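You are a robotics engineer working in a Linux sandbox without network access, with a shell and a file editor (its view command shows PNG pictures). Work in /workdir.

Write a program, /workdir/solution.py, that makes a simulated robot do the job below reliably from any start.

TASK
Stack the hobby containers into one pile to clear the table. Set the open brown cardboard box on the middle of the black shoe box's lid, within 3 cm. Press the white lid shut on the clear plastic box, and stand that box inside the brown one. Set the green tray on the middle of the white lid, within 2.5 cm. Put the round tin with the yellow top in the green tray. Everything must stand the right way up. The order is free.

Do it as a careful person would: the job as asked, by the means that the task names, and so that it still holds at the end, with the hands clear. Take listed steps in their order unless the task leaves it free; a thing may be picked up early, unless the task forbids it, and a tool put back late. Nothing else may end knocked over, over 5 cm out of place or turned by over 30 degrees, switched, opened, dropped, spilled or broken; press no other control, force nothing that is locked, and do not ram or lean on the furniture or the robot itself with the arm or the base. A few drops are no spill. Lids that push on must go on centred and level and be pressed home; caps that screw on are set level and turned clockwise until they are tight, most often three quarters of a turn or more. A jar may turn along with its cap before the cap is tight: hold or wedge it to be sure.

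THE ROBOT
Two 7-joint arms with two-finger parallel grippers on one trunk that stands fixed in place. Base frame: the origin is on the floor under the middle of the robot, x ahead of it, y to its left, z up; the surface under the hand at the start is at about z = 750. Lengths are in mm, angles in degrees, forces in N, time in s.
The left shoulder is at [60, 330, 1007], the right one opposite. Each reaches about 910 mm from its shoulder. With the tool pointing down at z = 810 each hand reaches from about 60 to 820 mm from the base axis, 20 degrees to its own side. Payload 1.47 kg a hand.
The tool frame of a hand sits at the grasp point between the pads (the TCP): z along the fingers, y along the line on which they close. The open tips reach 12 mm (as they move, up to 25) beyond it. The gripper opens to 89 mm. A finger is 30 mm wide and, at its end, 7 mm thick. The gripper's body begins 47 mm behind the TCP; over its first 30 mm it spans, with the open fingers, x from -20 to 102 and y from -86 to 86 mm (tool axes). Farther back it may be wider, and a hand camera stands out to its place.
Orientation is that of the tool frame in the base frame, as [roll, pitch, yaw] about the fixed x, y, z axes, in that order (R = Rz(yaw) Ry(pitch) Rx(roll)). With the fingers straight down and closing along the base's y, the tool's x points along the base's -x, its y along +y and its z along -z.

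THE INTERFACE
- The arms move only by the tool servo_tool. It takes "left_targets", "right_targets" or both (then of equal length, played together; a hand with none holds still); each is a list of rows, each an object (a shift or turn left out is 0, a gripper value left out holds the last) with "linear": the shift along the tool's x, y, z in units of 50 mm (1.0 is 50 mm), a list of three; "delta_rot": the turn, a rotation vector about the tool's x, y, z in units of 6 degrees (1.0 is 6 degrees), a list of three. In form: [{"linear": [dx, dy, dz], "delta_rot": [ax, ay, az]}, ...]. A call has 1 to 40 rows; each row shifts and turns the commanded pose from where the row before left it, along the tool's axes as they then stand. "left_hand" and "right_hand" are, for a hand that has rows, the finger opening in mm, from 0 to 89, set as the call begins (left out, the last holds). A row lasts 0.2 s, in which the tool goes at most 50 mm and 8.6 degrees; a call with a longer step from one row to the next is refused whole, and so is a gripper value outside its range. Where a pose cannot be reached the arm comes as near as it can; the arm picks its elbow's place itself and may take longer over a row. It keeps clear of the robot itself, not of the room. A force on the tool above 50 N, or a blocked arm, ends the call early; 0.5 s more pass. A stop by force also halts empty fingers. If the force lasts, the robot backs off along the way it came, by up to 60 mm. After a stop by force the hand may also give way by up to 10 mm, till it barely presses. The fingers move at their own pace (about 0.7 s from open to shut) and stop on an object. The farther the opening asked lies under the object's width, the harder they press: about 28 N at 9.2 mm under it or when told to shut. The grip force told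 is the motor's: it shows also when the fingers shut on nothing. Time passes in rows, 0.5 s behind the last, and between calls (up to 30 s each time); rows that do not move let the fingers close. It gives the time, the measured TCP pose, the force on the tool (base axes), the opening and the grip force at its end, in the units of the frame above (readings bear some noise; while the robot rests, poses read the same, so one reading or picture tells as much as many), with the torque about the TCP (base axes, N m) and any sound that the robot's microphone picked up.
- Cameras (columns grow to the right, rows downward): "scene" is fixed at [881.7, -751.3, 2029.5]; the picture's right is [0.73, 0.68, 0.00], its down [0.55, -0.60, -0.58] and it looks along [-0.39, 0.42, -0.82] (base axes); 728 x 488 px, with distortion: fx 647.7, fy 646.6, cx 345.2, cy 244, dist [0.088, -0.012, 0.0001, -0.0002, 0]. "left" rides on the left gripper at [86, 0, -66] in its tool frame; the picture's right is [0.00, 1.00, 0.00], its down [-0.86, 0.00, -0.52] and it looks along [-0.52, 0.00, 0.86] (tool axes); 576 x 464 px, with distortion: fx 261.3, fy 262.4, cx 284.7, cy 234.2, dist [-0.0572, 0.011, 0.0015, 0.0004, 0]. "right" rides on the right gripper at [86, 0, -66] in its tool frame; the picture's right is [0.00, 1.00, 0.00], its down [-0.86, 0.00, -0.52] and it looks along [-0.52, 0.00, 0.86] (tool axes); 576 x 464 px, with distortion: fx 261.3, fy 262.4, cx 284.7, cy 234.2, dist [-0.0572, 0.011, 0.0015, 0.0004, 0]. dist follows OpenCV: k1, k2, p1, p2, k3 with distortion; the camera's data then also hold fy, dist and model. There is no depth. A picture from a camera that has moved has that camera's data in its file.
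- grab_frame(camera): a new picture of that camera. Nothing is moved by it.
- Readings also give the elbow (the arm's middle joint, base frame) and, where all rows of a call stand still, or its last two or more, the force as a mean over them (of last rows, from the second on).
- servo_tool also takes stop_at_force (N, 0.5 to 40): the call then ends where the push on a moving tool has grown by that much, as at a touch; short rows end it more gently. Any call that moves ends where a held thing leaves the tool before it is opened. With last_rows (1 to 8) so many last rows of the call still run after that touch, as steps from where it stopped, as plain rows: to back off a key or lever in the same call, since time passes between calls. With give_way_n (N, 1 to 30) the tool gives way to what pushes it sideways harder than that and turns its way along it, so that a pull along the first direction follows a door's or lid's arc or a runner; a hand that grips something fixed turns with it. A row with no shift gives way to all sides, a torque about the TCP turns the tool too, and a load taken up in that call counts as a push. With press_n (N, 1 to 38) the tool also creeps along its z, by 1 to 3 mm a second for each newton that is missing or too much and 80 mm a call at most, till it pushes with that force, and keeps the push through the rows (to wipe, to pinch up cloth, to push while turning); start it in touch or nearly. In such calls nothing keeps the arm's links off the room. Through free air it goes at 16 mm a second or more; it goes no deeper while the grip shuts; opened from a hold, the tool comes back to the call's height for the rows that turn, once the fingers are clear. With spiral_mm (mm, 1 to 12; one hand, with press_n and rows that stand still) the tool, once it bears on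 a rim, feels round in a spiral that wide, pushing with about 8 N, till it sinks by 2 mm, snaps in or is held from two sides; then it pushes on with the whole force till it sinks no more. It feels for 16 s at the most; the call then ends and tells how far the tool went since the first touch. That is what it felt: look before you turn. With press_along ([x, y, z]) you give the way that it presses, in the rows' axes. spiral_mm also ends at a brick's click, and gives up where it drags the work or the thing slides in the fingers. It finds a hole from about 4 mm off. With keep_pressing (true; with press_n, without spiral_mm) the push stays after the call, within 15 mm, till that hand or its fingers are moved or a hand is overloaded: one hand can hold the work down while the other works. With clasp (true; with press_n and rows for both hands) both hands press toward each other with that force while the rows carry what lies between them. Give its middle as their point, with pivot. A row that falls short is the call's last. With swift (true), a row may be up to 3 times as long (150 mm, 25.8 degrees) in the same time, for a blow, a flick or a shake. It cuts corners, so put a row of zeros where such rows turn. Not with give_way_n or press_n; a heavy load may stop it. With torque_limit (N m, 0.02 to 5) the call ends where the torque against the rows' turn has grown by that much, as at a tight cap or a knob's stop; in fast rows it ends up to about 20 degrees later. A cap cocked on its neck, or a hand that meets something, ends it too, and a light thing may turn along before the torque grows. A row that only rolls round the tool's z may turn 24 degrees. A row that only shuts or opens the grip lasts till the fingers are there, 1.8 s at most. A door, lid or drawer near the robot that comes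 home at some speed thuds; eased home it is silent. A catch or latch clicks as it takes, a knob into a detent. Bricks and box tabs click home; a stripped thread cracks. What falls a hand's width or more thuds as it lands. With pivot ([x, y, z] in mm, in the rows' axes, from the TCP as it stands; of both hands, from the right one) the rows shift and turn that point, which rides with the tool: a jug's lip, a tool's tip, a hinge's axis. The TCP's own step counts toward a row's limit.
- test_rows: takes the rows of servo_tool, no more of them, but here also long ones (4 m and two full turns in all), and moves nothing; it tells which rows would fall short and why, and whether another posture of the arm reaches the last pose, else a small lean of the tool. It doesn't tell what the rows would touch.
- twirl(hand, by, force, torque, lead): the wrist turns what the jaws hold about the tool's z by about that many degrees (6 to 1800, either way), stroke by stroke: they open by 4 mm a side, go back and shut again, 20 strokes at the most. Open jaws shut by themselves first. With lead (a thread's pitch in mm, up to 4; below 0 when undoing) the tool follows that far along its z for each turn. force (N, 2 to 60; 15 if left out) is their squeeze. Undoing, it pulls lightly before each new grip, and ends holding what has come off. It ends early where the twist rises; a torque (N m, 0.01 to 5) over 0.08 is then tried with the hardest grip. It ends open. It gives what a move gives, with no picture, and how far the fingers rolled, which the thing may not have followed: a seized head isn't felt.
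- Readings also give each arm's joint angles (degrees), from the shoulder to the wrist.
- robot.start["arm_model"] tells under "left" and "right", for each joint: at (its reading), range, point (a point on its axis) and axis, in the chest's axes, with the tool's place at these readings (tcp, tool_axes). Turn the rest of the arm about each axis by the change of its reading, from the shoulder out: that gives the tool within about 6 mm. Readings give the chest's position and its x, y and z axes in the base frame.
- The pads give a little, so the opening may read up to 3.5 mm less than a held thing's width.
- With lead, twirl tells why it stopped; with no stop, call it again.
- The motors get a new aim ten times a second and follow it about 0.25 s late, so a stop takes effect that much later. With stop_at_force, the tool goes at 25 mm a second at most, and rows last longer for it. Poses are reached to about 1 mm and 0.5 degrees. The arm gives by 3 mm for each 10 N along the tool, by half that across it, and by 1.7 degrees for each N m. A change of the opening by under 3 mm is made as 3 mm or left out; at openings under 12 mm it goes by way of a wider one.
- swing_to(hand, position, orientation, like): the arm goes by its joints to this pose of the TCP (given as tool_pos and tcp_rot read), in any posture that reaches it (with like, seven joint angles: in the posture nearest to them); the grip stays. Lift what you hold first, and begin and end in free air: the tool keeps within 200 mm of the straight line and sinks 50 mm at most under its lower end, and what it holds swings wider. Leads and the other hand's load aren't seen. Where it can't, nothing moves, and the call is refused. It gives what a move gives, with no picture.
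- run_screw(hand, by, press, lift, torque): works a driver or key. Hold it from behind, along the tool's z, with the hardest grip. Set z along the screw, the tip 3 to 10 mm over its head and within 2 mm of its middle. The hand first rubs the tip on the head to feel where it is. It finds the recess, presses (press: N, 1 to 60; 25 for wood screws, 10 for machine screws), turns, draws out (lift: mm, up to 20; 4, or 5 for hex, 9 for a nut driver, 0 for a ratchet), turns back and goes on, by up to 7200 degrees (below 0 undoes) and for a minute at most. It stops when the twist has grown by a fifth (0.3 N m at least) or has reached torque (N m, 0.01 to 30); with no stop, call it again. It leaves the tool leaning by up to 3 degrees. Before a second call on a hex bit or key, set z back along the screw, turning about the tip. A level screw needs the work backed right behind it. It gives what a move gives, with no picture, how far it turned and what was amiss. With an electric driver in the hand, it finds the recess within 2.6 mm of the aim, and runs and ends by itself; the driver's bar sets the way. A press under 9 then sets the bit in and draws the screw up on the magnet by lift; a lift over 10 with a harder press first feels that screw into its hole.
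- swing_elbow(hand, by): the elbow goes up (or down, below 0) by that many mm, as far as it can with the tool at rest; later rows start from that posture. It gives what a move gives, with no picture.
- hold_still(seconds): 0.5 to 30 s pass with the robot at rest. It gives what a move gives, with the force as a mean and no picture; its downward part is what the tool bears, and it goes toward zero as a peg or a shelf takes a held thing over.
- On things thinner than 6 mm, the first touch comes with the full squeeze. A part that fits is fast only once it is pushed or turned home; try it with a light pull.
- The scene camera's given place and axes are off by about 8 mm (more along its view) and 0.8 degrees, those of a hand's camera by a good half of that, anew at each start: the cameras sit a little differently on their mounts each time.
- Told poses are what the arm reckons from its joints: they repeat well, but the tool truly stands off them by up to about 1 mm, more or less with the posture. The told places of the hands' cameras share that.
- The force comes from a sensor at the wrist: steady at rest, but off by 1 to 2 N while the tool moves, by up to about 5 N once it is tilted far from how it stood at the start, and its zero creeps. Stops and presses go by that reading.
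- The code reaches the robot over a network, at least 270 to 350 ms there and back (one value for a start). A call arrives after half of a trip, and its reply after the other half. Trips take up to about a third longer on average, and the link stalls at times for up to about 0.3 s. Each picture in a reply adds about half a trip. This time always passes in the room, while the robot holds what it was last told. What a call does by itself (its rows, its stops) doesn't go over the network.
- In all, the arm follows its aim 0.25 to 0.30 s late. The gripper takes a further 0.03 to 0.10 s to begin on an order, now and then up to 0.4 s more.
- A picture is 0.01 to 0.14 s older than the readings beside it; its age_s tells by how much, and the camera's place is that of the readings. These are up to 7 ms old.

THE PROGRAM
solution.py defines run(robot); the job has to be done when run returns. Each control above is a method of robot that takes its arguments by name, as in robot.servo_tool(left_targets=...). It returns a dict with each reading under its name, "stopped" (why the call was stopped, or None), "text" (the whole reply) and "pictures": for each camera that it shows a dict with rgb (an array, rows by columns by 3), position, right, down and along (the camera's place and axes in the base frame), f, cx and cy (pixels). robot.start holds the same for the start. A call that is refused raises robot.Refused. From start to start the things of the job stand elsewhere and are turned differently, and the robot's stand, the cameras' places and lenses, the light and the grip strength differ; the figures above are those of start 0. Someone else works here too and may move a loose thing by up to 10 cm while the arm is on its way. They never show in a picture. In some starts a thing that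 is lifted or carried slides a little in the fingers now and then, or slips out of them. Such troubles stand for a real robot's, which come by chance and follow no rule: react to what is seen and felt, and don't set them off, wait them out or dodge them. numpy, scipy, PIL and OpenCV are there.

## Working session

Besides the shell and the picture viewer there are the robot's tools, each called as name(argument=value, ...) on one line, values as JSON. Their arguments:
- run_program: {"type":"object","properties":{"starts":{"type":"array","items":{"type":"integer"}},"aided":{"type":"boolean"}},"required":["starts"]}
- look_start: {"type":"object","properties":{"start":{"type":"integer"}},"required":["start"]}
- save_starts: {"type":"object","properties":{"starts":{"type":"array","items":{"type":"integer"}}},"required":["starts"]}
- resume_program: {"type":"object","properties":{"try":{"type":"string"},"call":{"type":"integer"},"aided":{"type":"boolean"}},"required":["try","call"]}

Start 0 reads:
time_s: 0.0
left_tool_pos: [383.4, 79.3, 1119.6]
left_tcp_rot: [-180.0, 0.0, 180.0]
left_wrist_force: [0.0, 0.0, 0.0]
left_moment: [0.0, 0.0, 0.0]
left_gripper_width: 88.8
left_grip_force: 0.1
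left_joint angles: [36.0, -12.6, 1.6, 105.2, 0.3, 87.4, -142.6]
left_elbow: [48.9, 336.0, 1304.0]
right_tool_pos: [426.2, -270.7, 1059.9]
right_tcp_rot: [180.0, 0.0, -180.0]
right_wrist_force: [0.0, 0.0, 0.0]
right_moment: [0.0, 0.0, 0.0]
right_gripper_width: 88.8
right_grip_force: 0.0
right_joint angles: [83.5, -43.4, -52.0, 120.3, -32.8, 89.9, -139.3]
right_elbow: [80.9, -510.8, 1242.0]
chest position: [0.0, 0.1, 1007.1]
chest axes: [[1.0, -0.0002, 0.0], [0.0002, 1.0, 0.0], [0.0, 0.0, 1.0]]
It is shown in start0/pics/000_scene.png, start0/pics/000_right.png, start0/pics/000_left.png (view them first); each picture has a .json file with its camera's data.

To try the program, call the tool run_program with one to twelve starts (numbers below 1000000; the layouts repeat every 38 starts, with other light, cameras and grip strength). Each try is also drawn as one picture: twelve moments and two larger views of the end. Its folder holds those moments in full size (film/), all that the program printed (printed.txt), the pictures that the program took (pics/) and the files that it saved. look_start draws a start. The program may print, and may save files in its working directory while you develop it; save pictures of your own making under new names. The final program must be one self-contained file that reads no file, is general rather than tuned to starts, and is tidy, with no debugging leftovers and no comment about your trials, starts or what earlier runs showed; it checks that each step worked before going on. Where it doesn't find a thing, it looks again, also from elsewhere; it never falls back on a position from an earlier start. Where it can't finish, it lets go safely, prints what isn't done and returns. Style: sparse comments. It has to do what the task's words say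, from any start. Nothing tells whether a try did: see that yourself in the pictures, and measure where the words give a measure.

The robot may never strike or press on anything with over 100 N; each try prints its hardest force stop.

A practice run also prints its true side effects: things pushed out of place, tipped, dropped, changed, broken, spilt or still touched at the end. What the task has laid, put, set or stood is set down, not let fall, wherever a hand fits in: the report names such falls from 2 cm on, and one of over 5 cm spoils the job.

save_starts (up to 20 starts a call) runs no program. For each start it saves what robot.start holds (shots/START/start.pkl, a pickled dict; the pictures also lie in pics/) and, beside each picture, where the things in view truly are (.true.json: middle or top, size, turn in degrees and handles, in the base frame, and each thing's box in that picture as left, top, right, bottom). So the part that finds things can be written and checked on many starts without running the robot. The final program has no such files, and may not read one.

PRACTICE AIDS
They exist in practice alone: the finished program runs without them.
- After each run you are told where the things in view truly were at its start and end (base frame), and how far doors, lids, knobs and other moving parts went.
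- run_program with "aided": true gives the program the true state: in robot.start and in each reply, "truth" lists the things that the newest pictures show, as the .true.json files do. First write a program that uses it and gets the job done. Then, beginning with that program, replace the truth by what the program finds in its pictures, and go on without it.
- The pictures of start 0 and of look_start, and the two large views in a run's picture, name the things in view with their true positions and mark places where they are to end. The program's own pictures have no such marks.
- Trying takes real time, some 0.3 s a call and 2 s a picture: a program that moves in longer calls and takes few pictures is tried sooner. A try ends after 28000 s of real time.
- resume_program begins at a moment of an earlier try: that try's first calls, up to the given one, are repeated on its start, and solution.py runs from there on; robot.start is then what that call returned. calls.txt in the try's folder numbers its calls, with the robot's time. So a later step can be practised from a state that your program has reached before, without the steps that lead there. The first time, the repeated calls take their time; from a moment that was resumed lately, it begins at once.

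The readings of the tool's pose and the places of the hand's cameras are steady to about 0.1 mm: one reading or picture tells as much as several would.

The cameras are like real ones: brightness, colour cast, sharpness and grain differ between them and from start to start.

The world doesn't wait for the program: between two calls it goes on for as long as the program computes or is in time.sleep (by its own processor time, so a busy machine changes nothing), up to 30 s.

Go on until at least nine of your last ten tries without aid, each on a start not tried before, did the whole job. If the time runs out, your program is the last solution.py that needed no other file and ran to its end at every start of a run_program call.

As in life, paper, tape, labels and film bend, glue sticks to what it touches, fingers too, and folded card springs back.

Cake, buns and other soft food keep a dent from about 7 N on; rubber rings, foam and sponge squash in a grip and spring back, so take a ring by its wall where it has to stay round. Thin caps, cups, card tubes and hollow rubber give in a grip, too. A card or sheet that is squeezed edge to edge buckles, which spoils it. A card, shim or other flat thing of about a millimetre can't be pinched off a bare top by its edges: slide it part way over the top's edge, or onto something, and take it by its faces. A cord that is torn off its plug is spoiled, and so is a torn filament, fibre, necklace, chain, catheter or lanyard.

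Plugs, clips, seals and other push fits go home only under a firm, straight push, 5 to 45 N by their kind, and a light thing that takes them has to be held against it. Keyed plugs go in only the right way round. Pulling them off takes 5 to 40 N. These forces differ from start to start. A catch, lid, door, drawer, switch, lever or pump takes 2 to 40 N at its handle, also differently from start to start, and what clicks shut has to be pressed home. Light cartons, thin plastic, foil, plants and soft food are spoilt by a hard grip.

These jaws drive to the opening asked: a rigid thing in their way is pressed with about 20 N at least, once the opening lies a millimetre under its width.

```bash
cd /workdir && ls -laR . | head -50 && cat start0/pics/*.json && nproc && free -g && python3 -c "import cv2, numpy, scipy; print(cv2.__version__, numpy.__version__, scipy.__version__)"; python3 --version
```

```text
.:
total 16
drwxr-xr-x  4 agent agent 4096 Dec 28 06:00 .
drwxr-xr-x 22 root  root  4096 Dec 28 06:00 ..
drwxr-xr-x  2 agent agent 4096 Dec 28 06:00 pics
drwxr-xr-x  3 agent agent 4096 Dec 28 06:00 start0

./pics:
total 8
drwxr-xr-x 2 agent agent 4096 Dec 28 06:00 .
drwxr-xr-x 4 agent agent 4096 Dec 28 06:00 ..

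./start0:
total 12
drwxr-xr-x 3 agent agent 4096 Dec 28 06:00 .
drwxr-xr-x 4 agent agent 4096 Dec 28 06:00 ..
drwxr-xr-x 2 agent agent 4096 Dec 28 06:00 pics

./start0/pics:
total 1404
drwxr-xr-x 2 agent agent   4096 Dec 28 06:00 .
drwxr-xr-x 3 agent agent   4096 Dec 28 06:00 ..
-rw-r--r-- 1 agent agent    269 Jan  1  1970 000_left.json
-rw-r--r-- 1 agent agent 384521 Jan  1  1970 000_left.png
-rw-r--r-- 1 agent agent    271 Jan  1  1970 000_right.json
-rw-r--r-- 1 agent agent 404997 Jan  1  1970 000_right.png
-rw-r--r-- 1 agent agent    271 Jan  1  1970 000_scene.json
-rw-r--r-- 1 agent agent 623508 Jan  1  1970 000_scene.png
{"position": [296.5, 79.8, 1184.8], "right": [0.0005, 1.0, 0.0026], "down": [0.8555, -0.0017, 0.5179], "along": [0.5179, 0.0021, -0.8555], "f": 261.3, "cx": 284.7, "cy": 234.2, "fy": 262.4, "dist": [-0.0572, 0.011, 0.0015, 0.0004, 0], "model": "radial", "age_s": 0.026}{"position": [339.5, -271.2, 1126.7], "right": [0.0002, 1.0, 0.0018], "down": [0.8557, -0.0011, 0.5175], "along": [0.5175, 0.0015, -0.8557], "f": 261.3, "cx": 284.7, "cy": 234.2, "fy": 262.4, "dist": [-0.0572, 0.011, 0.0015, 0.0004, 0], "model": "radial", "age_s": 0.019}{"position": [881.7, -751.3, 2029.5], "right": [0.733, 0.6802, 0.0], "down": [0.5549, -0.598, -0.5783], "along": [-0.3934, 0.4239, -0.8158], "f": 647.7, "cx": 345.2, "cy": 244.0, "fy": 646.6, "dist": [0.088, -0.012, 0.0001, -0.0002, 0], "model": "radial", "age_s": 0.081}2
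               total        used        free      shared  buff/cache   available
Mem:               3           0           3           0           0           3
Swap:              0           0           0
4.12.0 2.3.5 1.16.1
Python 3.13.15
```

View /workdir/start0/pics/000_scene.png

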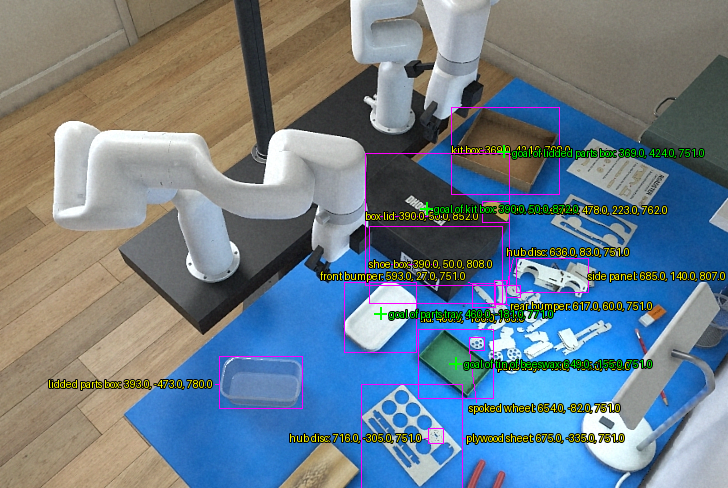

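View /workdir/start0/pics/000_right.png

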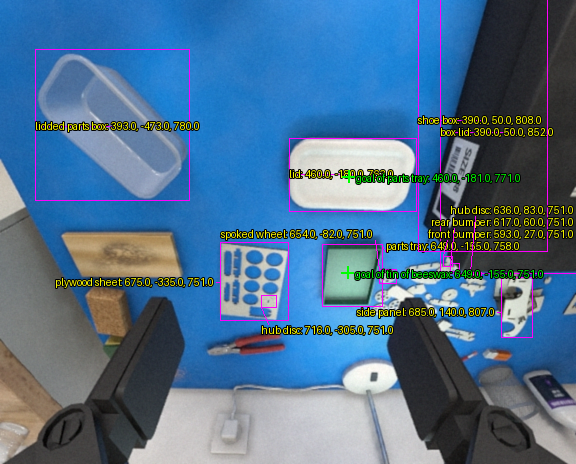

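View /workdir/start0/pics/000_left.png

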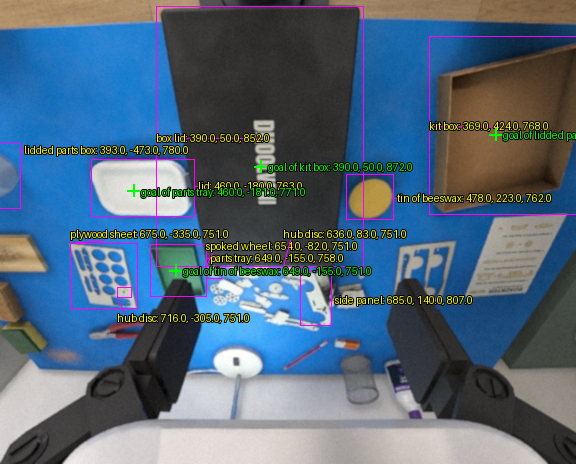

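save_starts(starts=[0,1,2,3,4,5,6,7,8,9,10,11,12,13,14,15,16,17,18,19])

```text
shots/0: start.pkl, pics/000_scene.true.json, pics/000_right.true.json, pics/000_left.true.json
shots/1: start.pkl, pics/000_scene.true.json, pics/000_right.true.json, pics/000_left.true.json
shots/2: start.pkl, pics/000_scene.true.json, pics/000_right.true.json, pics/000_left.true.json
shots/3: start.pkl, pics/000_scene.true.json, pics/000_right.true.json, pics/000_left.true.json
shots/4: start.pkl, pics/000_scene.true.json, pics/000_right.true.json, pics/000_left.true.json
shots/5: start.pkl, pics/000_scene.true.json, pics/000_right.true.json, pics/000_left.true.json
shots/6: start.pkl, pics/000_scene.true.json, pics/000_right.true.json, pics/000_left.true.json
shots/7: start.pkl, pics/000_scene.true.json, pics/000_right.true.json, pics/000_left.true.json
shots/8: start.pkl, pics/000_scene.true.json, pics/000_right.true.json, pics/000_left.true.json
shots/9: start.pkl, pics/000_scene.true.json, pics/000_right.true.json, pics/000_left.true.json
shots/10: start.pkl, pics/000_scene.true.json, pics/000_right.true.json, pics/000_left.true.json
shots/11: start.pkl, pics/000_scene.true.json, pics/000_right.true.json, pics/000_left.true.json
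shots/12: start.pkl, pics/000_scene.true.json, pics/000_right.true.json, pics/000_left.true.json
shots/13: start.pkl, pics/000_scene.true.json, pics/000_right.true.json, pics/000_left.true.json
shots/14: start.pkl, pics/000_scene.true.json, pics/000_right.true.json, pics/000_left.true.json
shots/15: start.pkl, pics/000_scene.true.json, pics/000_right.true.json, pics/000_left.true.json
shots/16: start.pkl, pics/000_scene.true.json, pics/000_right.true.json, pics/000_left.true.json
shots/17: start.pkl, pics/000_scene.true.json, pics/000_right.true.json, pics/000_left.true.json
shots/18: start.pkl, pics/000_scene.true.json, pics/000_right.true.json, pics/000_left.true.json
shots/19: start.pkl, pics/000_scene.true.json, pics/000_right.true.json, pics/000_left.true.json
```

```bash
cd /workdir && ls -R shots/0 && cat shots/0/pics/000_scene.true.json | python3 -m json.tool | tr -d ' \n' | sed 's/},{/},\n{/g' ; echo; python3 -c "
import pickle
d=pickle.load(open('shots/0/start.pkl','rb'))
for k,v in d.items():
    if k=='pictures':
        for c,p in v.items(): print(c,{a:(b if a!='rgb' else b.shape) for a,b in p.items()})
    else: print(k,v)
"
```

```text
shots/0:
pics
start.pkl

shots/0/pics:
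000_left.json
000_left.png
000_left.true.json
000_right.json
000_right.png
000_right.true.json
000_scene.json
000_scene.png
000_scene.true.json
{"time_s":0.0,"things":[{"name":"kitbox","centre":[369.0,424.0,768.0],"size":[200.0,215.0,36.0],"yaw":103.0,"tilt":0,"foot_top_z":[750.0,786.0],"box":[451,107,559,194]},
{"name":"boxlid","centre":[390.0,50.0,852.0],"size":[319.0,199.0,36.0],"yaw":0.0,"tilt":0,"foot_top_z":[834.0,870.0],"box":[365,153,509,285]},
{"name":"liddedpartsbox","centre":[393.0,-473.0,780.0],"size":[162.0,90.0,61.0],"yaw":-141.0,"tilt":0,"foot_top_z":[750.0,811.0],"box":[219,356,302,408]},
{"name":"kitbox","top":[369.0,424.0,751.0],"size":[192.0,206.0],"yaw":103.0},
{"name":"partstray","centre":[649.0,-155.0,758.0],"size":[130.0,90.0,16.0],"yaw":0.0,"tilt":0,"foot_top_z":[750.0,766.0],"box":[418,329,493,398]},
{"name":"lid","centre":[460.0,-180.0,763.0],"size":[170.0,98.0,17.0],"yaw":-90.0,"tilt":3,"foot_top_z":[750.0,777.0],"box":[344,282,416,352]},
{"name":"tinofbeeswax","centre":[478.0,223.0,762.0],"size":[75.0,75.0,24.0],"yaw":-74.0,"tilt":0,"foot_top_z":[750.0,774.0],"box":[482,201,509,222]},
{"name":"partstray","top":[649.0,-155.0,751.0],"size":[124.0,84.0],"yaw":0.0},
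{"name":"shoebox","centre":[390.0,50.0,808.0],"size":[311.0,191.0,116.0],"yaw":0.0,"tilt":0,"foot_top_z":[750.0,866.0],"box":[369,226,502,303]},
{"name":"plywoodsheet","centre":[675.0,-335.0,751.0],"size":[174.0,114.0,3.0],"yaw":-8.0,"tilt":0,"foot_top_z":[750.0,753.0],"box":[361,384,462,488]},
{"name":"hubdisc","centre":[716.0,-305.0,751.0],"size":[30.0,30.0,3.0],"yaw":-8.0,"tilt":0,"foot_top_z":[750.0,753.0],"box":[428,428,443,443]},
{"name":"frontbumper","centre":[593.0,27.0,751.0],"size":[71.0,16.0,3.0],"yaw":-12.0,"tilt":0,"foot_top_z":[750.0,753.0],"box":[472,283,495,307]},
{"name":"spokedwheel","centre":[654.0,-82.0,751.0],"size":[31.0,31.0,3.0],"yaw":6.0,"tilt":0,"foot_top_z":[750.0,753.0],"box":[469,337,484,350]},
{"name":"sidepanel","centre":[685.0,140.0,807.0],"size":[155.0,37.0,3.0],"yaw":18.0,"tilt":19,"foot_top_z":[800.0,815.0],"box":[516,258,588,292]},
{"name":"rearbumper","centre":[617.0,60.0,751.0],"size":[63.0,21.0,3.0],"yaw":-49.0,"tilt":0,"foot_top_z":[750.0,753.0],"box":[494,280,506,304]},
{"name":"hubdisc","centre":[636.0,83.0,751.0],"size":[30.0,30.0,3.0],"yaw":-25.0,"tilt":0,"foot_top_z":[750.0,753.0],"box":[506,285,520,297]}]}
stopped None
text time_s: 0.0
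left_tool_pos: [383.4, 79.3, 1119.6]
left_tcp_rot: [-180.0, 0.0, 180.0]
left_wrist_force: [0.0, 0.0, 0.0]
left_moment: [0.0, 0.0, 0.0]
left_gripper_width: 88.8
left_grip_force: 0.1
left_joint angles: [36.0, -12.6, 1.6, 105.2, 0.3, 87.4, -142.6]
left_elbow: [48.9, 336.0, 1304.0]
right_tool_pos: [426.2, -270.7, 1059.9]
right_tcp_rot: [180.0, 0.0, -180.0]
right_wrist_force: [0.0, 0.0, 0.0]
right_moment: [0.0, 0.0, 0.0]
right_gripper_width: 88.8
right_grip_force: 0.0
right_joint angles: [83.5, -43.4, -52.0, 120.3, -32.8, 89.9, -139.3]
right_elbow: [80.9, -510.8, 1242.0]
chest position: [0.0, 0.1, 1007.1]
chest axes: [[1.0, -0.0002, 0.0], [0.0002, 1.0, 0.0], [0.0, 0.0, 1.0]]
time_s 0.0
left_tool_pos [383.4, 79.3, 1119.6]
left_tcp_rot [-180.0, 0.0, 180.0]
left_wrist_force [0.0, 0.0, 0.0]
left_moment [0.0, 0.0, 0.0]
left_gripper_width 88.8
left_grip_force 0.1
left_joint angles [36.0, -12.6, 1.6, 105.2, 0.3, 87.4, -142.6]
left_elbow [48.9, 336.0, 1304.0]
right_tool_pos [426.2, -270.7, 1059.9]
right_tcp_rot [180.0, 0.0, -180.0]
right_wrist_force [0.0, 0.0, 0.0]
right_moment [0.0, 0.0, 0.0]
right_gripper_width 88.8
right_grip_force 0.0
right_joint angles [83.5, -43.4, -52.0, 120.3, -32.8, 89.9, -139.3]
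right_elbow [80.9, -510.8, 1242.0]
chest position [0.0, 0.1, 1007.1]
chest axes [[1.0, -0.0002, 0.0], [0.0002, 1.0, 0.0], [0.0, 0.0, 1.0]]
scene {'position': array([ 881.7, -751.3, 2029.5]), 'right': array([0.733 , 0.6802, 0.    ]), 'down': array([ 0.5549, -0.598 , -0.5783]), 'along': array([-0.3934,  0.4239, -0.8158]), 'f': 647.7, 'cx': 345.2, 'cy': 244.0, 'fy': 646.6, 'dist': array([ 0.088 , -0.012 ,  0.0001, -0.0002,  0.    ]), 'model': 'radial', 'age_s': 0.081, 'rgb': (488, 728, 3)}
right {'position': array([ 339.5, -271.2, 1126.7]), 'right': array([2.0e-04, 1.0e+00, 1.8e-03]), 'down': array([ 0.8557, -0.0011,  0.5175]), 'along': array([ 0.5175,  0.0015, -0.8557]), 'f': 261.3, 'cx': 284.7, 'cy': 234.2, 'fy': 262.4, 'dist': array([-0.0572,  0.011 ,  0.0015,  0.0004,  0.    ]), 'model': 'radial', 'age_s': 0.019, 'rgb': (464, 576, 3)}
left {'position': array([ 296.5,   79.8, 1184.8]), 'right': array([5.0e-04, 1.0e+00, 2.6e-03]), 'down': array([ 0.8555, -0.0017,  0.5179]), 'along': array([ 0.5179,  0.0021, -0.8555]), 'f': 261.3, 'cx': 284.7, 'cy': 234.2, 'fy': 262.4, 'dist': array([-0.0572,  0.011 ,  0.0015,  0.0004,  0.    ]), 'model': 'radial', 'age_s': 0.026, 'rgb': (464, 576, 3)}
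arm_model {'left': {'at': [35.97, -12.59, 1.55, 105.18, 0.3, 87.41, -142.56], 'range': [[-175.0, 175.0], [-116.0, 118.0], [-175.0, 175.0], [-3.0, 181.0], [-175.0, 175.0], [-95.0, 178.0], [-175.0, 175.0]], 'point': [[60.0, 330.0, 0.0], [60.0, 330.0, 0.0], [8.3, 367.5, 286.0], [48.9, 336.3, 297.4], [323.0, 125.6, 359.3], [323.0, 125.6, 359.3], [383.3, 79.4, 262.3]], 'axis': [[0.0, 0.0, -1.0], [0.5874, 0.8093, 0.0], [0.1764, -0.128, -0.976], [0.6086, 0.7934, 0.0059], [-0.7928, 0.6078, 0.0452], [0.6084, 0.7936, 0.0007], [-0.0004, -0.0005, 1.0]], 'slides': [False, False, False, False, False, False, False], 'tcp': [383.4, 79.5, 112.5], 'tool_axes': [[-1.0, 0.0006, -0.0004], [0.0006, 1.0, 0.0005], [0.0004, 0.0005, -1.0]]}, 'right': {'at': [83.54, -43.4, -52.03, 120.3, -32.79, 89.92, -139.35], 'range': [[-175.0, 175.0], [-116.0, 118.0], [-175.0, 175.0], [-3.0, 181.0], [-175.0, 175.0], [-95.0, 178.0], [-175.0, 175.0]], 'point': [[60.0, -330.0, 0.0], [60.0, -330.0, 0.0], [37.4, -530.0, 212.9], [81.1, -511.4, 235.1], [368.4, -320.0, 299.7], [368.4, -320.0, 299.7], [426.1, -270.5, 202.7]], 'axis': [[0.0, 0.0, 1.0], [-0.9937, 0.1125, 0.0], [-0.0773, -0.6827, 0.7266], [-0.547, 0.6384, 0.5416], [0.7587, 0.6514, -0.0016], [-0.6514, 0.7587, 0.0], [-0.0002, -0.0001, -1.0]], 'slides': [False, False, False, False, False, False, False], 'tcp': [426.0, -270.5, 52.9], 'tool_axes': [[-1.0, 0.0001, 0.0002], [0.0001, 1.0, -0.0001], [-0.0002, -0.0001, -1.0]]}}
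```

save_starts(starts=[20,21,22,23,24,25,26,27,28,29,30,31,32,33,34,35,36,37])

```text
shots/20: start.pkl, pics/000_scene.true.json, pics/000_right.true.json, pics/000_left.true.json
shots/21: start.pkl, pics/000_scene.true.json, pics/000_right.true.json, pics/000_left.true.json
shots/22: start.pkl, pics/000_scene.true.json, pics/000_right.true.json, pics/000_left.true.json
shots/23: start.pkl, pics/000_scene.true.json, pics/000_right.true.json, pics/000_left.true.json
shots/24: start.pkl, pics/000_scene.true.json, pics/000_right.true.json, pics/000_left.true.json
shots/25: start.pkl, pics/000_scene.true.json, pics/000_right.true.json, pics/000_left.true.json
shots/26: start.pkl, pics/000_scene.true.json, pics/000_right.true.json, pics/000_left.true.json
shots/27: start.pkl, pics/000_scene.true.json, pics/000_right.true.json, pics/000_left.true.json
shots/28: start.pkl, pics/000_scene.true.json, pics/000_right.true.json, pics/000_left.true.json
shots/29: start.pkl, pics/000_scene.true.json, pics/000_right.true.json, pics/000_left.true.json
shots/30: start.pkl, pics/000_scene.true.json, pics/000_right.true.json, pics/000_left.true.json
shots/31: start.pkl, pics/000_scene.true.json, pics/000_right.true.json, pics/000_left.true.json
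shots/32: start.pkl, pics/000_scene.true.json, pics/000_right.true.json, pics/000_left.true.json
shots/33: start.pkl, pics/000_scene.true.json, pics/000_right.true.json, pics/000_left.true.json
shots/34: start.pkl, pics/000_scene.true.json, pics/000_right.true.json, pics/000_left.true.json
shots/35: start.pkl, pics/000_scene.true.json, pics/000_right.true.json, pics/000_left.true.json
shots/36: start.pkl, pics/000_scene.true.json, pics/000_right.true.json, pics/000_left.true.json
shots/37: start.pkl, pics/000_scene.true.json, pics/000_right.true.json, pics/000_left.true.json
```

```bash
cd /workdir && mkdir -p dev && cat > dev/tab.py <<'E'
import json,pickle,glob,sys
names=['shoe box','box lid','kit box','lidded parts box','lid','parts tray','tin of beeswax']
for s in range(38):
    try: d=pickle.load(open(f'shots/{s}/start.pkl','rb'))
    except: continue
    T={}
    for c in ['scene','left','right']:
        for t in json.load(open(f'shots/{s}/pics/000_{c}.true.json'))['things']:
            if 'centre' in t: T[t['name']]=t
    print(s,d['left_tool_pos'],d['right_tool_pos'],d['chest position'],d['pictures']['scene']['position'])
    for n in names:
        if n in T:
            t=T[n]; print('    ',n.ljust(18),t['centre'],t['size'],t['yaw'],t['tilt'],t['foot_top_z'])
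        else: print('    ',n,'MISSING')
E
python3 dev/tab.py | head -170
```

```text
0 [383.4, 79.3, 1119.6] [426.2, -270.7, 1059.9] [0.0, 0.1, 1007.1] [ 881.7 -751.3 2029.5]
     shoe box           [390.0, 50.0, 808.0] [311.0, 191.0, 116.0] 0.0 0 [750.0, 866.0]
     box lid            [390.0, 50.0, 852.0] [319.0, 199.0, 36.0] 0.0 0 [834.0, 870.0]
     kit box            [369.0, 424.0, 768.0] [200.0, 215.0, 36.0] 103.0 0 [750.0, 786.0]
     lidded parts box   [393.0, -473.0, 780.0] [162.0, 90.0, 61.0] -141.0 0 [750.0, 811.0]
     lid                [460.0, -180.0, 763.0] [170.0, 98.0, 17.0] -90.0 3 [750.0, 777.0]
     parts tray         [649.0, -155.0, 758.0] [130.0, 90.0, 16.0] 0.0 0 [750.0, 766.0]
     tin of beeswax     [478.0, 223.0, 762.0] [75.0, 75.0, 24.0] -74.0 0 [750.0, 774.0]
1 [455.6, 78.7, 1031.6] [398.6, -366.8, 1071.6] [-0.1, 0.1, 1006.9] [ 930.6  493.1 1639.4]
     shoe box           [440.0, 0.0, 808.0] [311.0, 191.0, 116.0] 0.0 0 [750.0, 866.0]
     box lid            [440.0, 0.0, 852.0] [319.0, 199.0, 36.0] 0.0 0 [834.0, 870.0]
     kit box            [398.0, 286.0, 768.0] [200.0, 215.0, 36.0] -22.0 0 [750.0, 786.0]
     lidded parts box   [365.0, -487.0, 780.0] [162.0, 90.0, 61.0] -36.0 0 [750.0, 811.0]
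     lid                [510.0, -230.0, 763.0] [170.0, 98.0, 17.0] -90.0 3 [750.0, 777.0]
     parts tray         [764.0, -228.0, 758.0] [130.0, 90.0, 16.0] 0.0 0 [750.0, 766.0]
     tin of beeswax     [593.0, 167.0, 762.0] [75.0, 75.0, 24.0] 99.0 0 [750.0, 774.0]
2 [449.8, 108.0, 1051.7] [407.7, -218.3, 1093.5] [-0.1, -0.0, 1007.0] [ 843.9  778.7 1585.1]
     shoe box           [440.0, 100.0, 808.0] [311.0, 191.0, 116.0] 0.0 0 [750.0, 866.0]
     box lid            [440.0, 100.0, 852.0] [319.0, 199.0, 36.0] 0.0 0 [834.0, 870.0]
     kit box            [410.0, 462.0, 768.0] [200.0, 215.0, 36.0] -9.0 0 [750.0, 786.0]
     lidded parts box   [475.0, -411.0, 780.0] [162.0, 90.0, 61.0] 120.0 0 [750.0, 811.0]
     lid                [510.0, -130.0, 763.0] [170.0, 98.0, 17.0] -90.0 3 [750.0, 777.0]
     parts tray         [744.0, -150.0, 758.0] [130.0, 90.0, 16.0] 0.0 0 [750.0, 766.0]
     tin of beeswax     [588.0, 288.0, 762.0] [75.0, 75.0, 24.0] -167.0 0 [750.0, 774.0]
3 [377.7, 102.6, 1076.6] [421.2, -256.4, 1078.2] [-0.0, 0.0, 1007.0] [ 891.4 -608.  1719. ]
     shoe box           [390.0, 50.0, 808.0] [311.0, 191.0, 116.0] 0.0 0 [750.0, 866.0]
     box lid            [390.0, 50.0, 852.0] [319.0, 199.0, 36.0] 0.0 0 [834.0, 870.0]
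     kit box            [332.0, 478.0, 768.0] [200.0, 215.0, 36.0] 73.0 0 [750.0, 786.0]
     lidded parts box   [424.0, -516.0, 780.0] [162.0, 90.0, 61.0] -44.0 0 [750.0, 811.0]
     lid                [460.0, -180.0, 763.0] [170.0, 98.0, 17.0] -90.0 3 [750.0, 777.0]
     parts tray         [654.0, -208.0, 758.0] [130.0, 90.0, 16.0] 0.0 0 [750.0, 766.0]
     tin of beeswax     [499.0, 236.0, 762.0] [75.0, 75.0, 24.0] 71.0 0 [750.0, 774.0]
4 [443.7, 130.7, 1061.2] [473.8, -302.5, 1020.7] [0.1, 0.0, 1007.2] [ 653.9  625.  1811. ]
     shoe box           [440.0, 50.0, 808.0] [311.0, 191.0, 116.0] 0.0 0 [750.0, 866.0]
     box lid            [440.0, 50.0, 852.0] [319.0, 199.0, 36.0] 0.0 0 [834.0, 870.0]
     kit box            [376.0, 388.0, 768.0] [200.0, 215.0, 36.0] -138.0 0 [750.0, 786.0]
     lidded parts box   [408.0, -450.0, 780.0] [162.0, 90.0, 61.0] 145.0 0 [750.0, 811.0]
     lid                [510.0, -180.0, 763.0] [170.0, 98.0, 17.0] -90.0 3 [750.0, 777.0]
     parts tray         [869.0, -149.0, 758.0] [130.0, 90.0, 16.0] 0.0 0 [750.0, 766.0]
     tin of beeswax     [610.0, 250.0, 762.0] [75.0, 75.0, 24.0] -90.0 0 [750.0, 774.0]
5 [384.5, 73.5, 1087.3] [510.4, -328.3, 1043.3] [0.0, -0.1, 1007.1] [ 847.2  687.3 1514.3]
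     shoe box           [440.0, 50.0, 808.0] [311.0, 191.0, 116.0] 0.0 0 [750.0, 866.0]
     box lid            [440.0, 50.0, 852.0] [319.0, 199.0, 36.0] 0.0 0 [834.0, 870.0]
     kit box            [363.0, 331.0, 768.0] [200.0, 215.0, 36.0] -100.0 0 [750.0, 786.0]
     lidded parts box   [339.0, -341.0, 780.0] [162.0, 90.0, 61.0] -36.0 0 [750.0, 811.0]
     lid                [510.0, -180.0, 763.0] [170.0, 98.0, 17.0] -90.0 3 [750.0, 777.0]
     parts tray         [779.0, -184.0, 758.0] [130.0, 90.0, 16.0] 0.0 0 [750.0, 766.0]
     tin of beeswax     [568.0, 290.0, 762.0] [75.0, 75.0, 24.0] 51.0 0 [750.0, 774.0]
6 [389.7, 38.5, 1100.1] [373.9, -271.9, 1070.0] [0.0, 0.1, 1006.9] [ 908.4  445.5 1615. ]
     shoe box           [390.0, 0.0, 808.0] [311.0, 191.0, 116.0] 0.0 0 [750.0, 866.0]
     box lid            [390.0, 0.0, 852.0] [319.0, 199.0, 36.0] 0.0 0 [834.0, 870.0]
     kit box            [351.0, 257.0, 768.0] [200.0, 215.0, 36.0] 25.0 0 [750.0, 786.0]
     lidded parts box   [423.0, -504.0, 780.0] [162.0, 90.0, 61.0] -26.0 0 [750.0, 811.0]
     lid                [460.0, -230.0, 763.0] [170.0, 98.0, 17.0] -90.0 3 [750.0, 777.0]
     parts tray         [648.0, -220.0, 758.0] [130.0, 90.0, 16.0] 0.0 0 [750.0, 766.0]
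     tin of beeswax     [548.0, 169.0, 762.0] [75.0, 75.0, 24.0] 1.0 0 [750.0, 774.0]
7 [387.3, 57.4, 1060.0] [395.0, -240.9, 1040.5] [0.0, -0.1, 1007.0] [ 164.7  804.9 1467.1]
     shoe box           [390.0, 0.0, 808.0] [311.0, 191.0, 116.0] 0.0 0 [750.0, 866.0]
     box lid            [390.0, 0.0, 852.0] [319.0, 199.0, 36.0] 0.0 0 [834.0, 870.0]
     kit box            [361.0, 337.0, 768.0] [200.0, 215.0, 36.0] -40.0 0 [750.0, 786.0]
     lidded parts box   [292.0, -388.0, 780.0] [162.0, 90.0, 61.0] 70.0 0 [750.0, 811.0]
     lid                [460.0, -230.0, 763.0] [170.0, 98.0, 17.0] -90.0 3 [750.0, 777.0]
     parts tray         [745.0, -255.0, 758.0] [130.0, 90.0, 16.0] 0.0 0 [750.0, 766.0]
     tin of beeswax     [560.0, 200.0, 762.0] [75.0, 75.0, 24.0] -90.0 0 [750.0, 774.0]
8 [388.8, 44.7, 1068.0] [405.0, -224.8, 1084.4] [-0.2, -0.1, 1007.0] [ 863.   651.9 1528.4]
     shoe box           [440.0, 100.0, 808.0] [311.0, 191.0, 116.0] 0.0 0 [750.0, 866.0]
     box lid            [440.0, 100.0, 852.0] [319.0, 199.0, 36.0] 0.0 0 [834.0, 870.0]
     kit box            [396.0, 361.0, 768.0] [200.0, 215.0, 36.0] -154.0 0 [750.0, 786.0]
     lidded parts box   [425.0, -491.0, 780.0] [162.0, 90.0, 61.0] -18.0 0 [750.0, 811.0]
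     lid                [510.0, -130.0, 763.0] [170.0, 98.0, 17.0] -90.0 3 [750.0, 777.0]
     parts tray         [537.0, -292.0, 758.0] [130.0, 90.0, 16.0] 0.0 0 [750.0, 766.0]
     tin of beeswax     [593.0, 291.0, 762.0] [75.0, 75.0, 24.0] 173.0 0 [750.0, 774.0]
9 [461.5, 35.3, 999.4] [423.6, -425.9, 1120.1] [0.1, 0.2, 1006.9] [ 899.7  680.6 1512. ]
     shoe box           [440.0, 50.0, 808.0] [311.0, 191.0, 116.0] 0.0 0 [750.0, 866.0]
     box lid            [440.0, 50.0, 852.0] [319.0, 199.0, 36.0] 0.0 0 [834.0, 870.0]
     kit box            [412.0, 373.0, 768.0] [200.0, 215.0, 36.0] 143.0 0 [750.0, 786.0]
     lidded parts box   [393.0, -565.0, 780.0] [162.0, 90.0, 61.0] -118.0 0 [750.0, 811.0]
     lid                [510.0, -180.0, 763.0] [170.0, 98.0, 17.0] -90.0 3 [750.0, 777.0]
     parts tray         [534.0, -340.0, 758.0] [130.0, 90.0, 16.0] 0.0 0 [750.0, 766.0]
     tin of beeswax     [610.0, 250.0, 762.0] [75.0, 75.0, 24.0] -90.0 0 [750.0, 774.0]
10 [363.6, 145.9, 1113.4] [361.9, -151.3, 1100.4] [0.1, 0.1, 1007.1] [1034.2  -74.8 1781. ]
     shoe box           [490.0, 50.0, 808.0] [311.0, 191.0, 116.0] 0.0 0 [750.0, 866.0]
     box lid            [490.0, 50.0, 852.0] [319.0, 199.0, 36.0] 0.0 0 [834.0, 870.0]
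     kit box            [419.0, 485.0, 768.0] [200.0, 215.0, 36.0] -150.0 0 [750.0, 786.0]
     lidded parts box   [387.0, -351.0, 780.0] [162.0, 90.0, 61.0] 112.0 0 [750.0, 811.0]
     lid                [560.0, -180.0, 763.0] [170.0, 98.0, 17.0] -90.0 3 [750.0, 777.0]
     parts tray         [712.0, -219.0, 758.0] [130.0, 90.0, 16.0] 0.0 0 [750.0, 766.0]
     tin of beeswax     [607.0, 227.0, 762.0] [75.0, 75.0, 24.0] -149.0 0 [750.0, 774.0]
11 [460.9, 37.5, 998.6] [370.3, -277.1, 1111.8] [-0.2, -0.1, 1006.8] [ 814.7  532.9 1683. ]
     shoe box           [440.0, 0.0, 808.0] [311.0, 191.0, 116.0] 0.0 0 [750.0, 866.0]
     box lid            [440.0, 0.0, 852.0] [319.0, 199.0, 36.0] 0.0 0 [834.0, 870.0]
     kit box            [425.0, 290.0, 768.0] [200.0, 215.0, 36.0] 80.0 0 [750.0, 786.0]
     lidded parts box   [477.0, -531.0, 780.0] [162.0, 90.0, 61.0] 144.0 0 [750.0, 811.0]
     lid                [510.0, -230.0, 763.0] [170.0, 98.0, 17.0] -90.0 3 [750.0, 777.0]
     parts tray         [782.0, -244.0, 758.0] [130.0, 90.0, 16.0] 0.0 0 [750.0, 766.0]
     tin of beeswax     [610.0, 200.0, 762.0] [75.0, 75.0, 24.0] -90.0 0 [750.0, 774.0]
12 [457.9, 68.4, 1022.3] [424.0, -329.9, 1051.5] [-0.0, -0.1, 1007.1] [ 253.1  664.9 1721. ]
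     shoe box           [390.0, 50.0, 808.0] [311.0, 191.0, 116.0] 0.0 0 [750.0, 866.0]
     box lid            [390.0, 50.0, 852.0] [319.0, 199.0, 36.0] 0.0 0 [834.0, 870.0]
     kit box            [311.0, 402.0, 768.0] [200.0, 215.0, 36.0] -94.0 0 [750.0, 786.0]
     lidded parts box   [319.0, -560.0, 780.0] [162.0, 90.0, 61.0] 75.0 0 [750.0, 811.0]
     lid                [460.0, -180.0, 763.0] [170.0, 98.0, 17.0] -90.0 3 [750.0, 777.0]
     parts tray         [688.0, -218.0, 758.0] [130.0, 90.0, 16.0] 0.0 0 [750.0, 766.0]
     tin of beeswax     [541.0, 247.0, 762.0] [75.0, 75.0, 24.0] -93.0 0 [750.0, 774.0]
13 [501.4, 89.1, 1036.6] [424.5, -277.8, 1070.0] [-0.2, -0.2, 1007.1] [ 960.8 -390.8 1682.2]
     shoe box           [440.0, 0.0, 808.0] [311.0, 191.0, 116.0] 0.0 0 [750.0, 866.0]
     box lid            [440.0, 0.0, 852.0] [319.0, 199.0, 36.0] 0.0 0 [834.0, 870.0]
     kit box            [422.0, 337.0, 768.0] [200.0, 215.0, 36.0] 164.0 0 [750.0, 786.0]
     lidded parts box   [363.0, -317.0, 780.0] [162.0, 90.0, 61.0] 60.0 0 [750.0, 811.0]
     lid                [510.0, -230.0, 763.0] [170.0, 98.0, 17.0] -90.0 3 [750.0, 777.0]
     parts tray         [833.0, -201.0, 758.0] [130.0, 90.0, 16.0] 0.0 0 [750.0, 766.0]
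     tin of beeswax     [610.0, 200.0, 762.0] [75.0, 75.0, 24.0] -90.0 0 [750.0, 774.0]
14 [370.5, 126.9, 1074.9] [364.9, -284.4, 1109.1] [-0.0, 0.2, 1006.9] [ 834.7  704.7 1624.7]
     shoe box           [440.0, 50.0, 808.0] [311.0, 191.0, 116.0] 0.0 0 [750.0, 866.0]
     box lid            [440.0, 50.0, 852.0] [319.0, 199.0, 36.0] 0.0 0 [834.0, 870.0]
     kit box            [413.0, 431.0, 768.0] [200.0, 215.0, 36.0] 100.0 0 [750.0, 786.0]
     lidded parts box   [507.0, -455.0, 780.0] [162.0, 90.0, 61.0] 130.0 0 [750.0, 811.0]
     lid                [510.0, -180.0, 763.0] [170.0, 98.0, 17.0] -90.0 3 [750.0, 777.0]
     parts tray         [720.0, -207.0, 758.0] [130.0, 90.0, 16.0] 0.0 0 [750.0, 766.0]
     tin of beeswax     [592.0, 209.0, 762.0] [75.0, 75.0, 24.0] -91.0 0 [750.0, 774.0]
15 [379.8, 96.4, 1102.8] [425.6, -242.9, 1082.6] [0.2, -0.0, 1007.3] [ 822.5  406.5 1725.8]
     shoe box           [390.0, 100.0, 808.0] [311.0, 191.0, 116.0] 0.0 0 [750.0, 866.0]
     box lid            [390.0, 100.0, 852.0] [319.0, 199.0, 36.0] 0.0 0 [834.0, 870.0]
     kit box            [382.0, 314.0, 768.0] [200.0, 215.0, 36.0] 91.0 0 [750.0, 786.0]
     lidded parts box   [369.0, -413.0, 780.0] [162.0, 90.0, 61.0] 138.0 0 [750.0, 811.0]
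     lid                [460.0, -130.0, 763.0] [170.0, 98.0, 17.0] -90.0 3 [750.0, 777.0]
     parts tray         [749.0, -126.0, 758.0] [130.0, 90.0, 16.0] 0.0 0 [750.0, 766.0]
     tin of beeswax     [560.0, 300.0, 762.0] [75.0, 75.0, 24.0] -90.0 0 [750.0, 774.0]
16 [363.7, 144.1, 1085.5] [435.5, -263.1, 1045.4] [0.1, -0.1, 1006.9] [ 974.9  592.1 1593.4]
     shoe box           [440.0, 100.0, 808.0] [311.0, 191.0, 116.0] 0.0 0 [750.0, 866.0]
     box lid            [440.0, 100.0, 852.0] [319.0, 199.0, 36.0] 0.0 0 [834.0, 870.0]
     kit box            [406.0, 394.0, 768.0] [200.0, 215.0, 36.0] -129.0 0 [750.0, 786.0]
     lidded parts box   [376.0, -490.0, 780.0] [162.0, 90.0, 61.0] 83.0 0 [750.0, 811.0]
     lid                [510.0, -130.0, 763.0] [170.0, 98.0, 17.0] -90.0 3 [750.0, 777.0]
     parts tray         [661.0, -97.0, 758.0] [130.0, 90.0, 16.0] 0.0 0 [750.0, 766.0]
     tin of beeswax     [615.0, 306.0, 762.0] [75.0, 75.0, 24.0] -83.0 0 [750.0, 774.0]
17 [385.8, 69.6, 1104.9] [405.4, -223.3, 1048.1] [-0.2, -0.2, 1007.0] [ 681.   714.5 1806.3]
     shoe box           [390.0, 100.0, 808.0] [311.0, 191.0, 116.0] 0.0 0 [750.0, 866.0]
     box lid            [390.0, 100.0, 852.0] [319.0, 199.0, 36.0] 0.0 0 [834.0, 870.0]
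     kit box            [339.0, 561.0, 768.0] [200.0, 215.0, 36.0] 40.0 0 [750.0, 786.0]
     lidded parts box   [445.0, -531.0, 780.0] [162.0, 90.0, 61.0] 78.0 0 [750.0, 811.0]
     lid                [460.0, -130.0, 763.0] [170.0, 98.0, 17.0] -90.0 3 [750.0, 777.0]
     parts tray         [514.0, -347.0, 758.0] [130.0, 90.0, 16.0] 0.0 0 [750.0, 766.0]
     tin of beeswax     [565.0, 313.0, 762.0] [75.0, 75.0, 24.0] 6.0 0 [750.0, 774.0]
18 [374.6, 114.4, 1117.6] [386.0, -255.1, 1086.2] [0.0, -0.1, 1006.9] [ 928.5  634.9 1568.8]
     shoe box           [440.0, 50.0, 808.0] [311.0, 191.0, 116.0] 0.0 0 [750.0, 866.0]
     box lid            [440.0, 50.0, 852.0] [319.0, 199.0, 36.0] 0.0 0 [834.0, 870.0]
     kit box            [373.0, 324.0, 768.0] [200.0, 215.0, 36.0] -146.0 0 [750.0, 786.0]
     lidded parts box   [350.0, -439.0, 780.0] [162.0, 90.0, 61.0] 28.0 0 [750.0, 811.0]
     lid                [510.0, -180.0, 763.0] [170.0, 98.0, 17.0] -90.0 3 [750.0, 777.0]
     parts tray         [781.0, -168.0, 758.0] [130.0, 90.0, 16.0] 0.0 0 [750.0, 766.0]
     tin of beeswax     [610.0, 250.0, 762.0] [75.0, 75.0, 24.0] -90.0 0 [750.0, 774.0]
19 [478.7, 109.6, 1050.2] [437.2, -277.0, 1095.5] [0.1, -0.0, 1007.1] [ 865.7 -495.4 1787.6]
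     shoe box           [440.0, 50.0, 808.0] [311.0, 191.0, 116.0] 0.0 0 [750.0, 866.0]
     box lid            [440.0, 50.0, 852.0] [319.0, 199.0, 36.0] 0.0 0 [834.0, 870.0]
     kit box            [453.0, 464.0, 768.0] [200.0, 215.0, 36.0] -176.0 0 [750.0, 786.0]
     lidded parts box   [335.0, -524.0, 780.0] [162.0, 90.0, 61.0] 40.0 0 [750.0, 811.0]
     lid                [510.0, -180.0, 763.0] [170.0, 98.0, 17.0] -90.0 3 [750.0, 777.0]
     parts tray         [698.0, -203.0, 758.0] [130.0, 90.0, 16.0] 0.0 0 [750.0, 766.0]
     tin of beeswax     [610.0, 250.0, 762.0] [75.0, 75.0, 24.0] -90.0 0 [750.0, 774.0]
20 [366.9, 136.0, 1113.9] [406.6, -220.9, 1060.1] [-0.1, 0.0, 1007.0] [ 709.6  865.3 1491.7]
     shoe box           [440.0, 100.0, 808.0] [311.0, 191.0, 116.0] 0.0 0 [750.0, 866.0]
     box lid            [440.0, 100.0, 852.0] [319.0, 199.0, 36.0] 0.0 0 [834.0, 870.0]
     kit box            [396.0, 431.0, 768.0] [200.0, 215.0, 36.0] -71.0 0 [750.0, 786.0]
     lidded parts box   [490.0, -498.0, 780.0] [162.0, 90.0, 61.0] 174.0 0 [750.0, 811.0]
     lid                [510.0, -130.0, 763.0] [170.0, 98.0, 17.0] -90.0 3 [750.0, 777.0]
     parts tray         [691.0, -135.0, 758.0] [130.0, 90.0, 16.0] 0.0 0 [750.0, 766.0]
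     tin of beeswax     [623.0, 305.0, 762.0] [75.0, 75.0, 24.0] 176.0 0 [750.0, 774.0]
21 [427.5, 177.2, 1044.6] [341.1, -192.1, 1121.0] [0.1, -0.0, 1007.2] [ 800.8  782.5 1679.6]
     shoe box           [440.0, 100.0, 808.0] [311.0, 191.0, 116.0] 0.0 0 [750.0, 866.0]Traceback (most recent call last):
  File "/workdir/dev/tab.py", line 13, in <module>
    t=T[n]; print('    ',n.ljust(18),t['centre'],t['size'],t['yaw'],t['tilt'],t['foot_top_z'])
            ~~~~~^^^^^^^^^^^^^^^^^^^^^^^^^^^^^^^^^^^^^^^^^^^^^^^^^^^^^^^^^^^^^^^^^^^^^^^^^^^^^
BrokenPipeError: [Errno 32] Broken pipe
```

```bash
cd /workdir && cat > dev/tab2.py <<'E'
import json,pickle,glob,sys
names=['shoe box','kit box','lidded parts box','lid','parts tray','tin of beeswax']
for s in range(38):
    T={}
    for c in ['scene','left','right']:
        for t in json.load(open(f'shots/{s}/pics/000_{c}.true.json'))['things']:
            if 'centre' in t: T[t['name']]=t
    if s>20: print(s,' | '.join(('%d %d %d'%(T[n]['centre'][0],T[n]['centre'][1],T[n]['yaw']) if n in T else 'MISS') for n in names))
E
python3 dev/tab2.py
cat > dev/mont.py <<'E'
import pickle,sys,cv2,numpy as np
cam=sys.argv[1]; ss=[int(a) for a in sys.argv[3:]]; out=sys.argv[2]
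ims=[]
for s in ss:
    d=pickle.load(open(f'shots/{s}/start.pkl','rb'))
    im=d['pictures'][cam]['rgb'][:,:,::-1].copy()
    cv2.putText(im,str(s),(5,25),0,0.9,(0,0,255),2)
    ims.append(im)
H=max(i.shape[0] for i in ims);W=max(i.shape[1] for i in ims)
ims=[np.pad(i,((0,H-i.shape[0]),(0,W-i.shape[1]),(0,0))) for i in ims]
n=2 if len(ims)<=4 else 3
while len(ims)%n: ims.append(ims[0]*0)
cv2.imwrite(out,np.vstack([np.hstack(ims[i:i+n]) for i in range(0,len(ims),n)]))
E
python3 dev/mont.py scene dev/m1.png 0 1 2 3 4 5; python3 dev/mont.py right dev/m2.png 0 1 2 3 4 5;  python3 dev/mont.py left dev/m3.png 0 1 2 3 4 5
```

```text
21 440 100 0 | 426 471 157 | 529 -500 95 | 510 -130 -90 | 802 -139 0 | 654 312 92
22 440 0 0 | 417 432 -73 | 428 -557 111 | 510 -230 -90 | 738 -208 0 | 610 200 -90
23 390 50 0 | 365 489 147 | 337 -384 30 | 460 -180 -90 | 720 -213 0 | 485 240 -50
24 390 50 0 | 409 497 2 | 324 -454 -94 | 460 -180 -90 | 470 -348 0 | 495 273 -158
25 490 100 0 | 451 410 50 | 549 -547 176 | 560 -130 -90 | 735 -94 0 | 660 300 -90
26 440 50 0 | 393 557 21 | 422 -467 166 | 510 -180 -90 | 849 -201 0 | 642 264 -4
27 440 0 0 | 406 270 59 | 375 -299 -92 | 510 -230 -90 | 784 -249 0 | 610 200 -90
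28 440 50 0 | 355 393 9 | 529 -408 -83 | 510 -180 -90 | 720 -171 0 | 561 255 -165
29 390 50 0 | 341 439 19 | 450 -560 69 | 460 -180 -90 | 771 -151 0 | 463 223 139
30 440 100 0 | 417 462 141 | 487 -408 37 | 510 -130 -90 | 790 -119 0 | 656 318 -93
31 440 50 0 | 393 401 155 | 358 -163 -170 | 510 -180 -90 | 789 -213 0 | 610 250 -90
32 440 50 0 | 421 509 -167 | 411 -457 106 | 510 -180 -90 | 637 -206 0 | 610 250 -90
33 390 0 0 | 402 234 178 | 337 -623 4 | 460 -230 -90 | 720 -250 0 | 560 200 -90
34 440 50 0 | 418 510 174 | 460 -525 -125 | 510 -180 -90 | 734 -185 0 | 554 319 -142
35 490 100 0 | 413 462 -93 | 529 -513 -61 | 560 -130 -90 | 792 -98 0 | 709 308 5
36 440 100 0 | 386 539 1 | 418 -469 -114 | 510 -130 -90 | 751 -126 0 | 556 308 -150
37 390 50 0 | 358 437 161 | 342 -382 -140 | 460 -180 -90 | 818 -184 0 | 590 256 97
```

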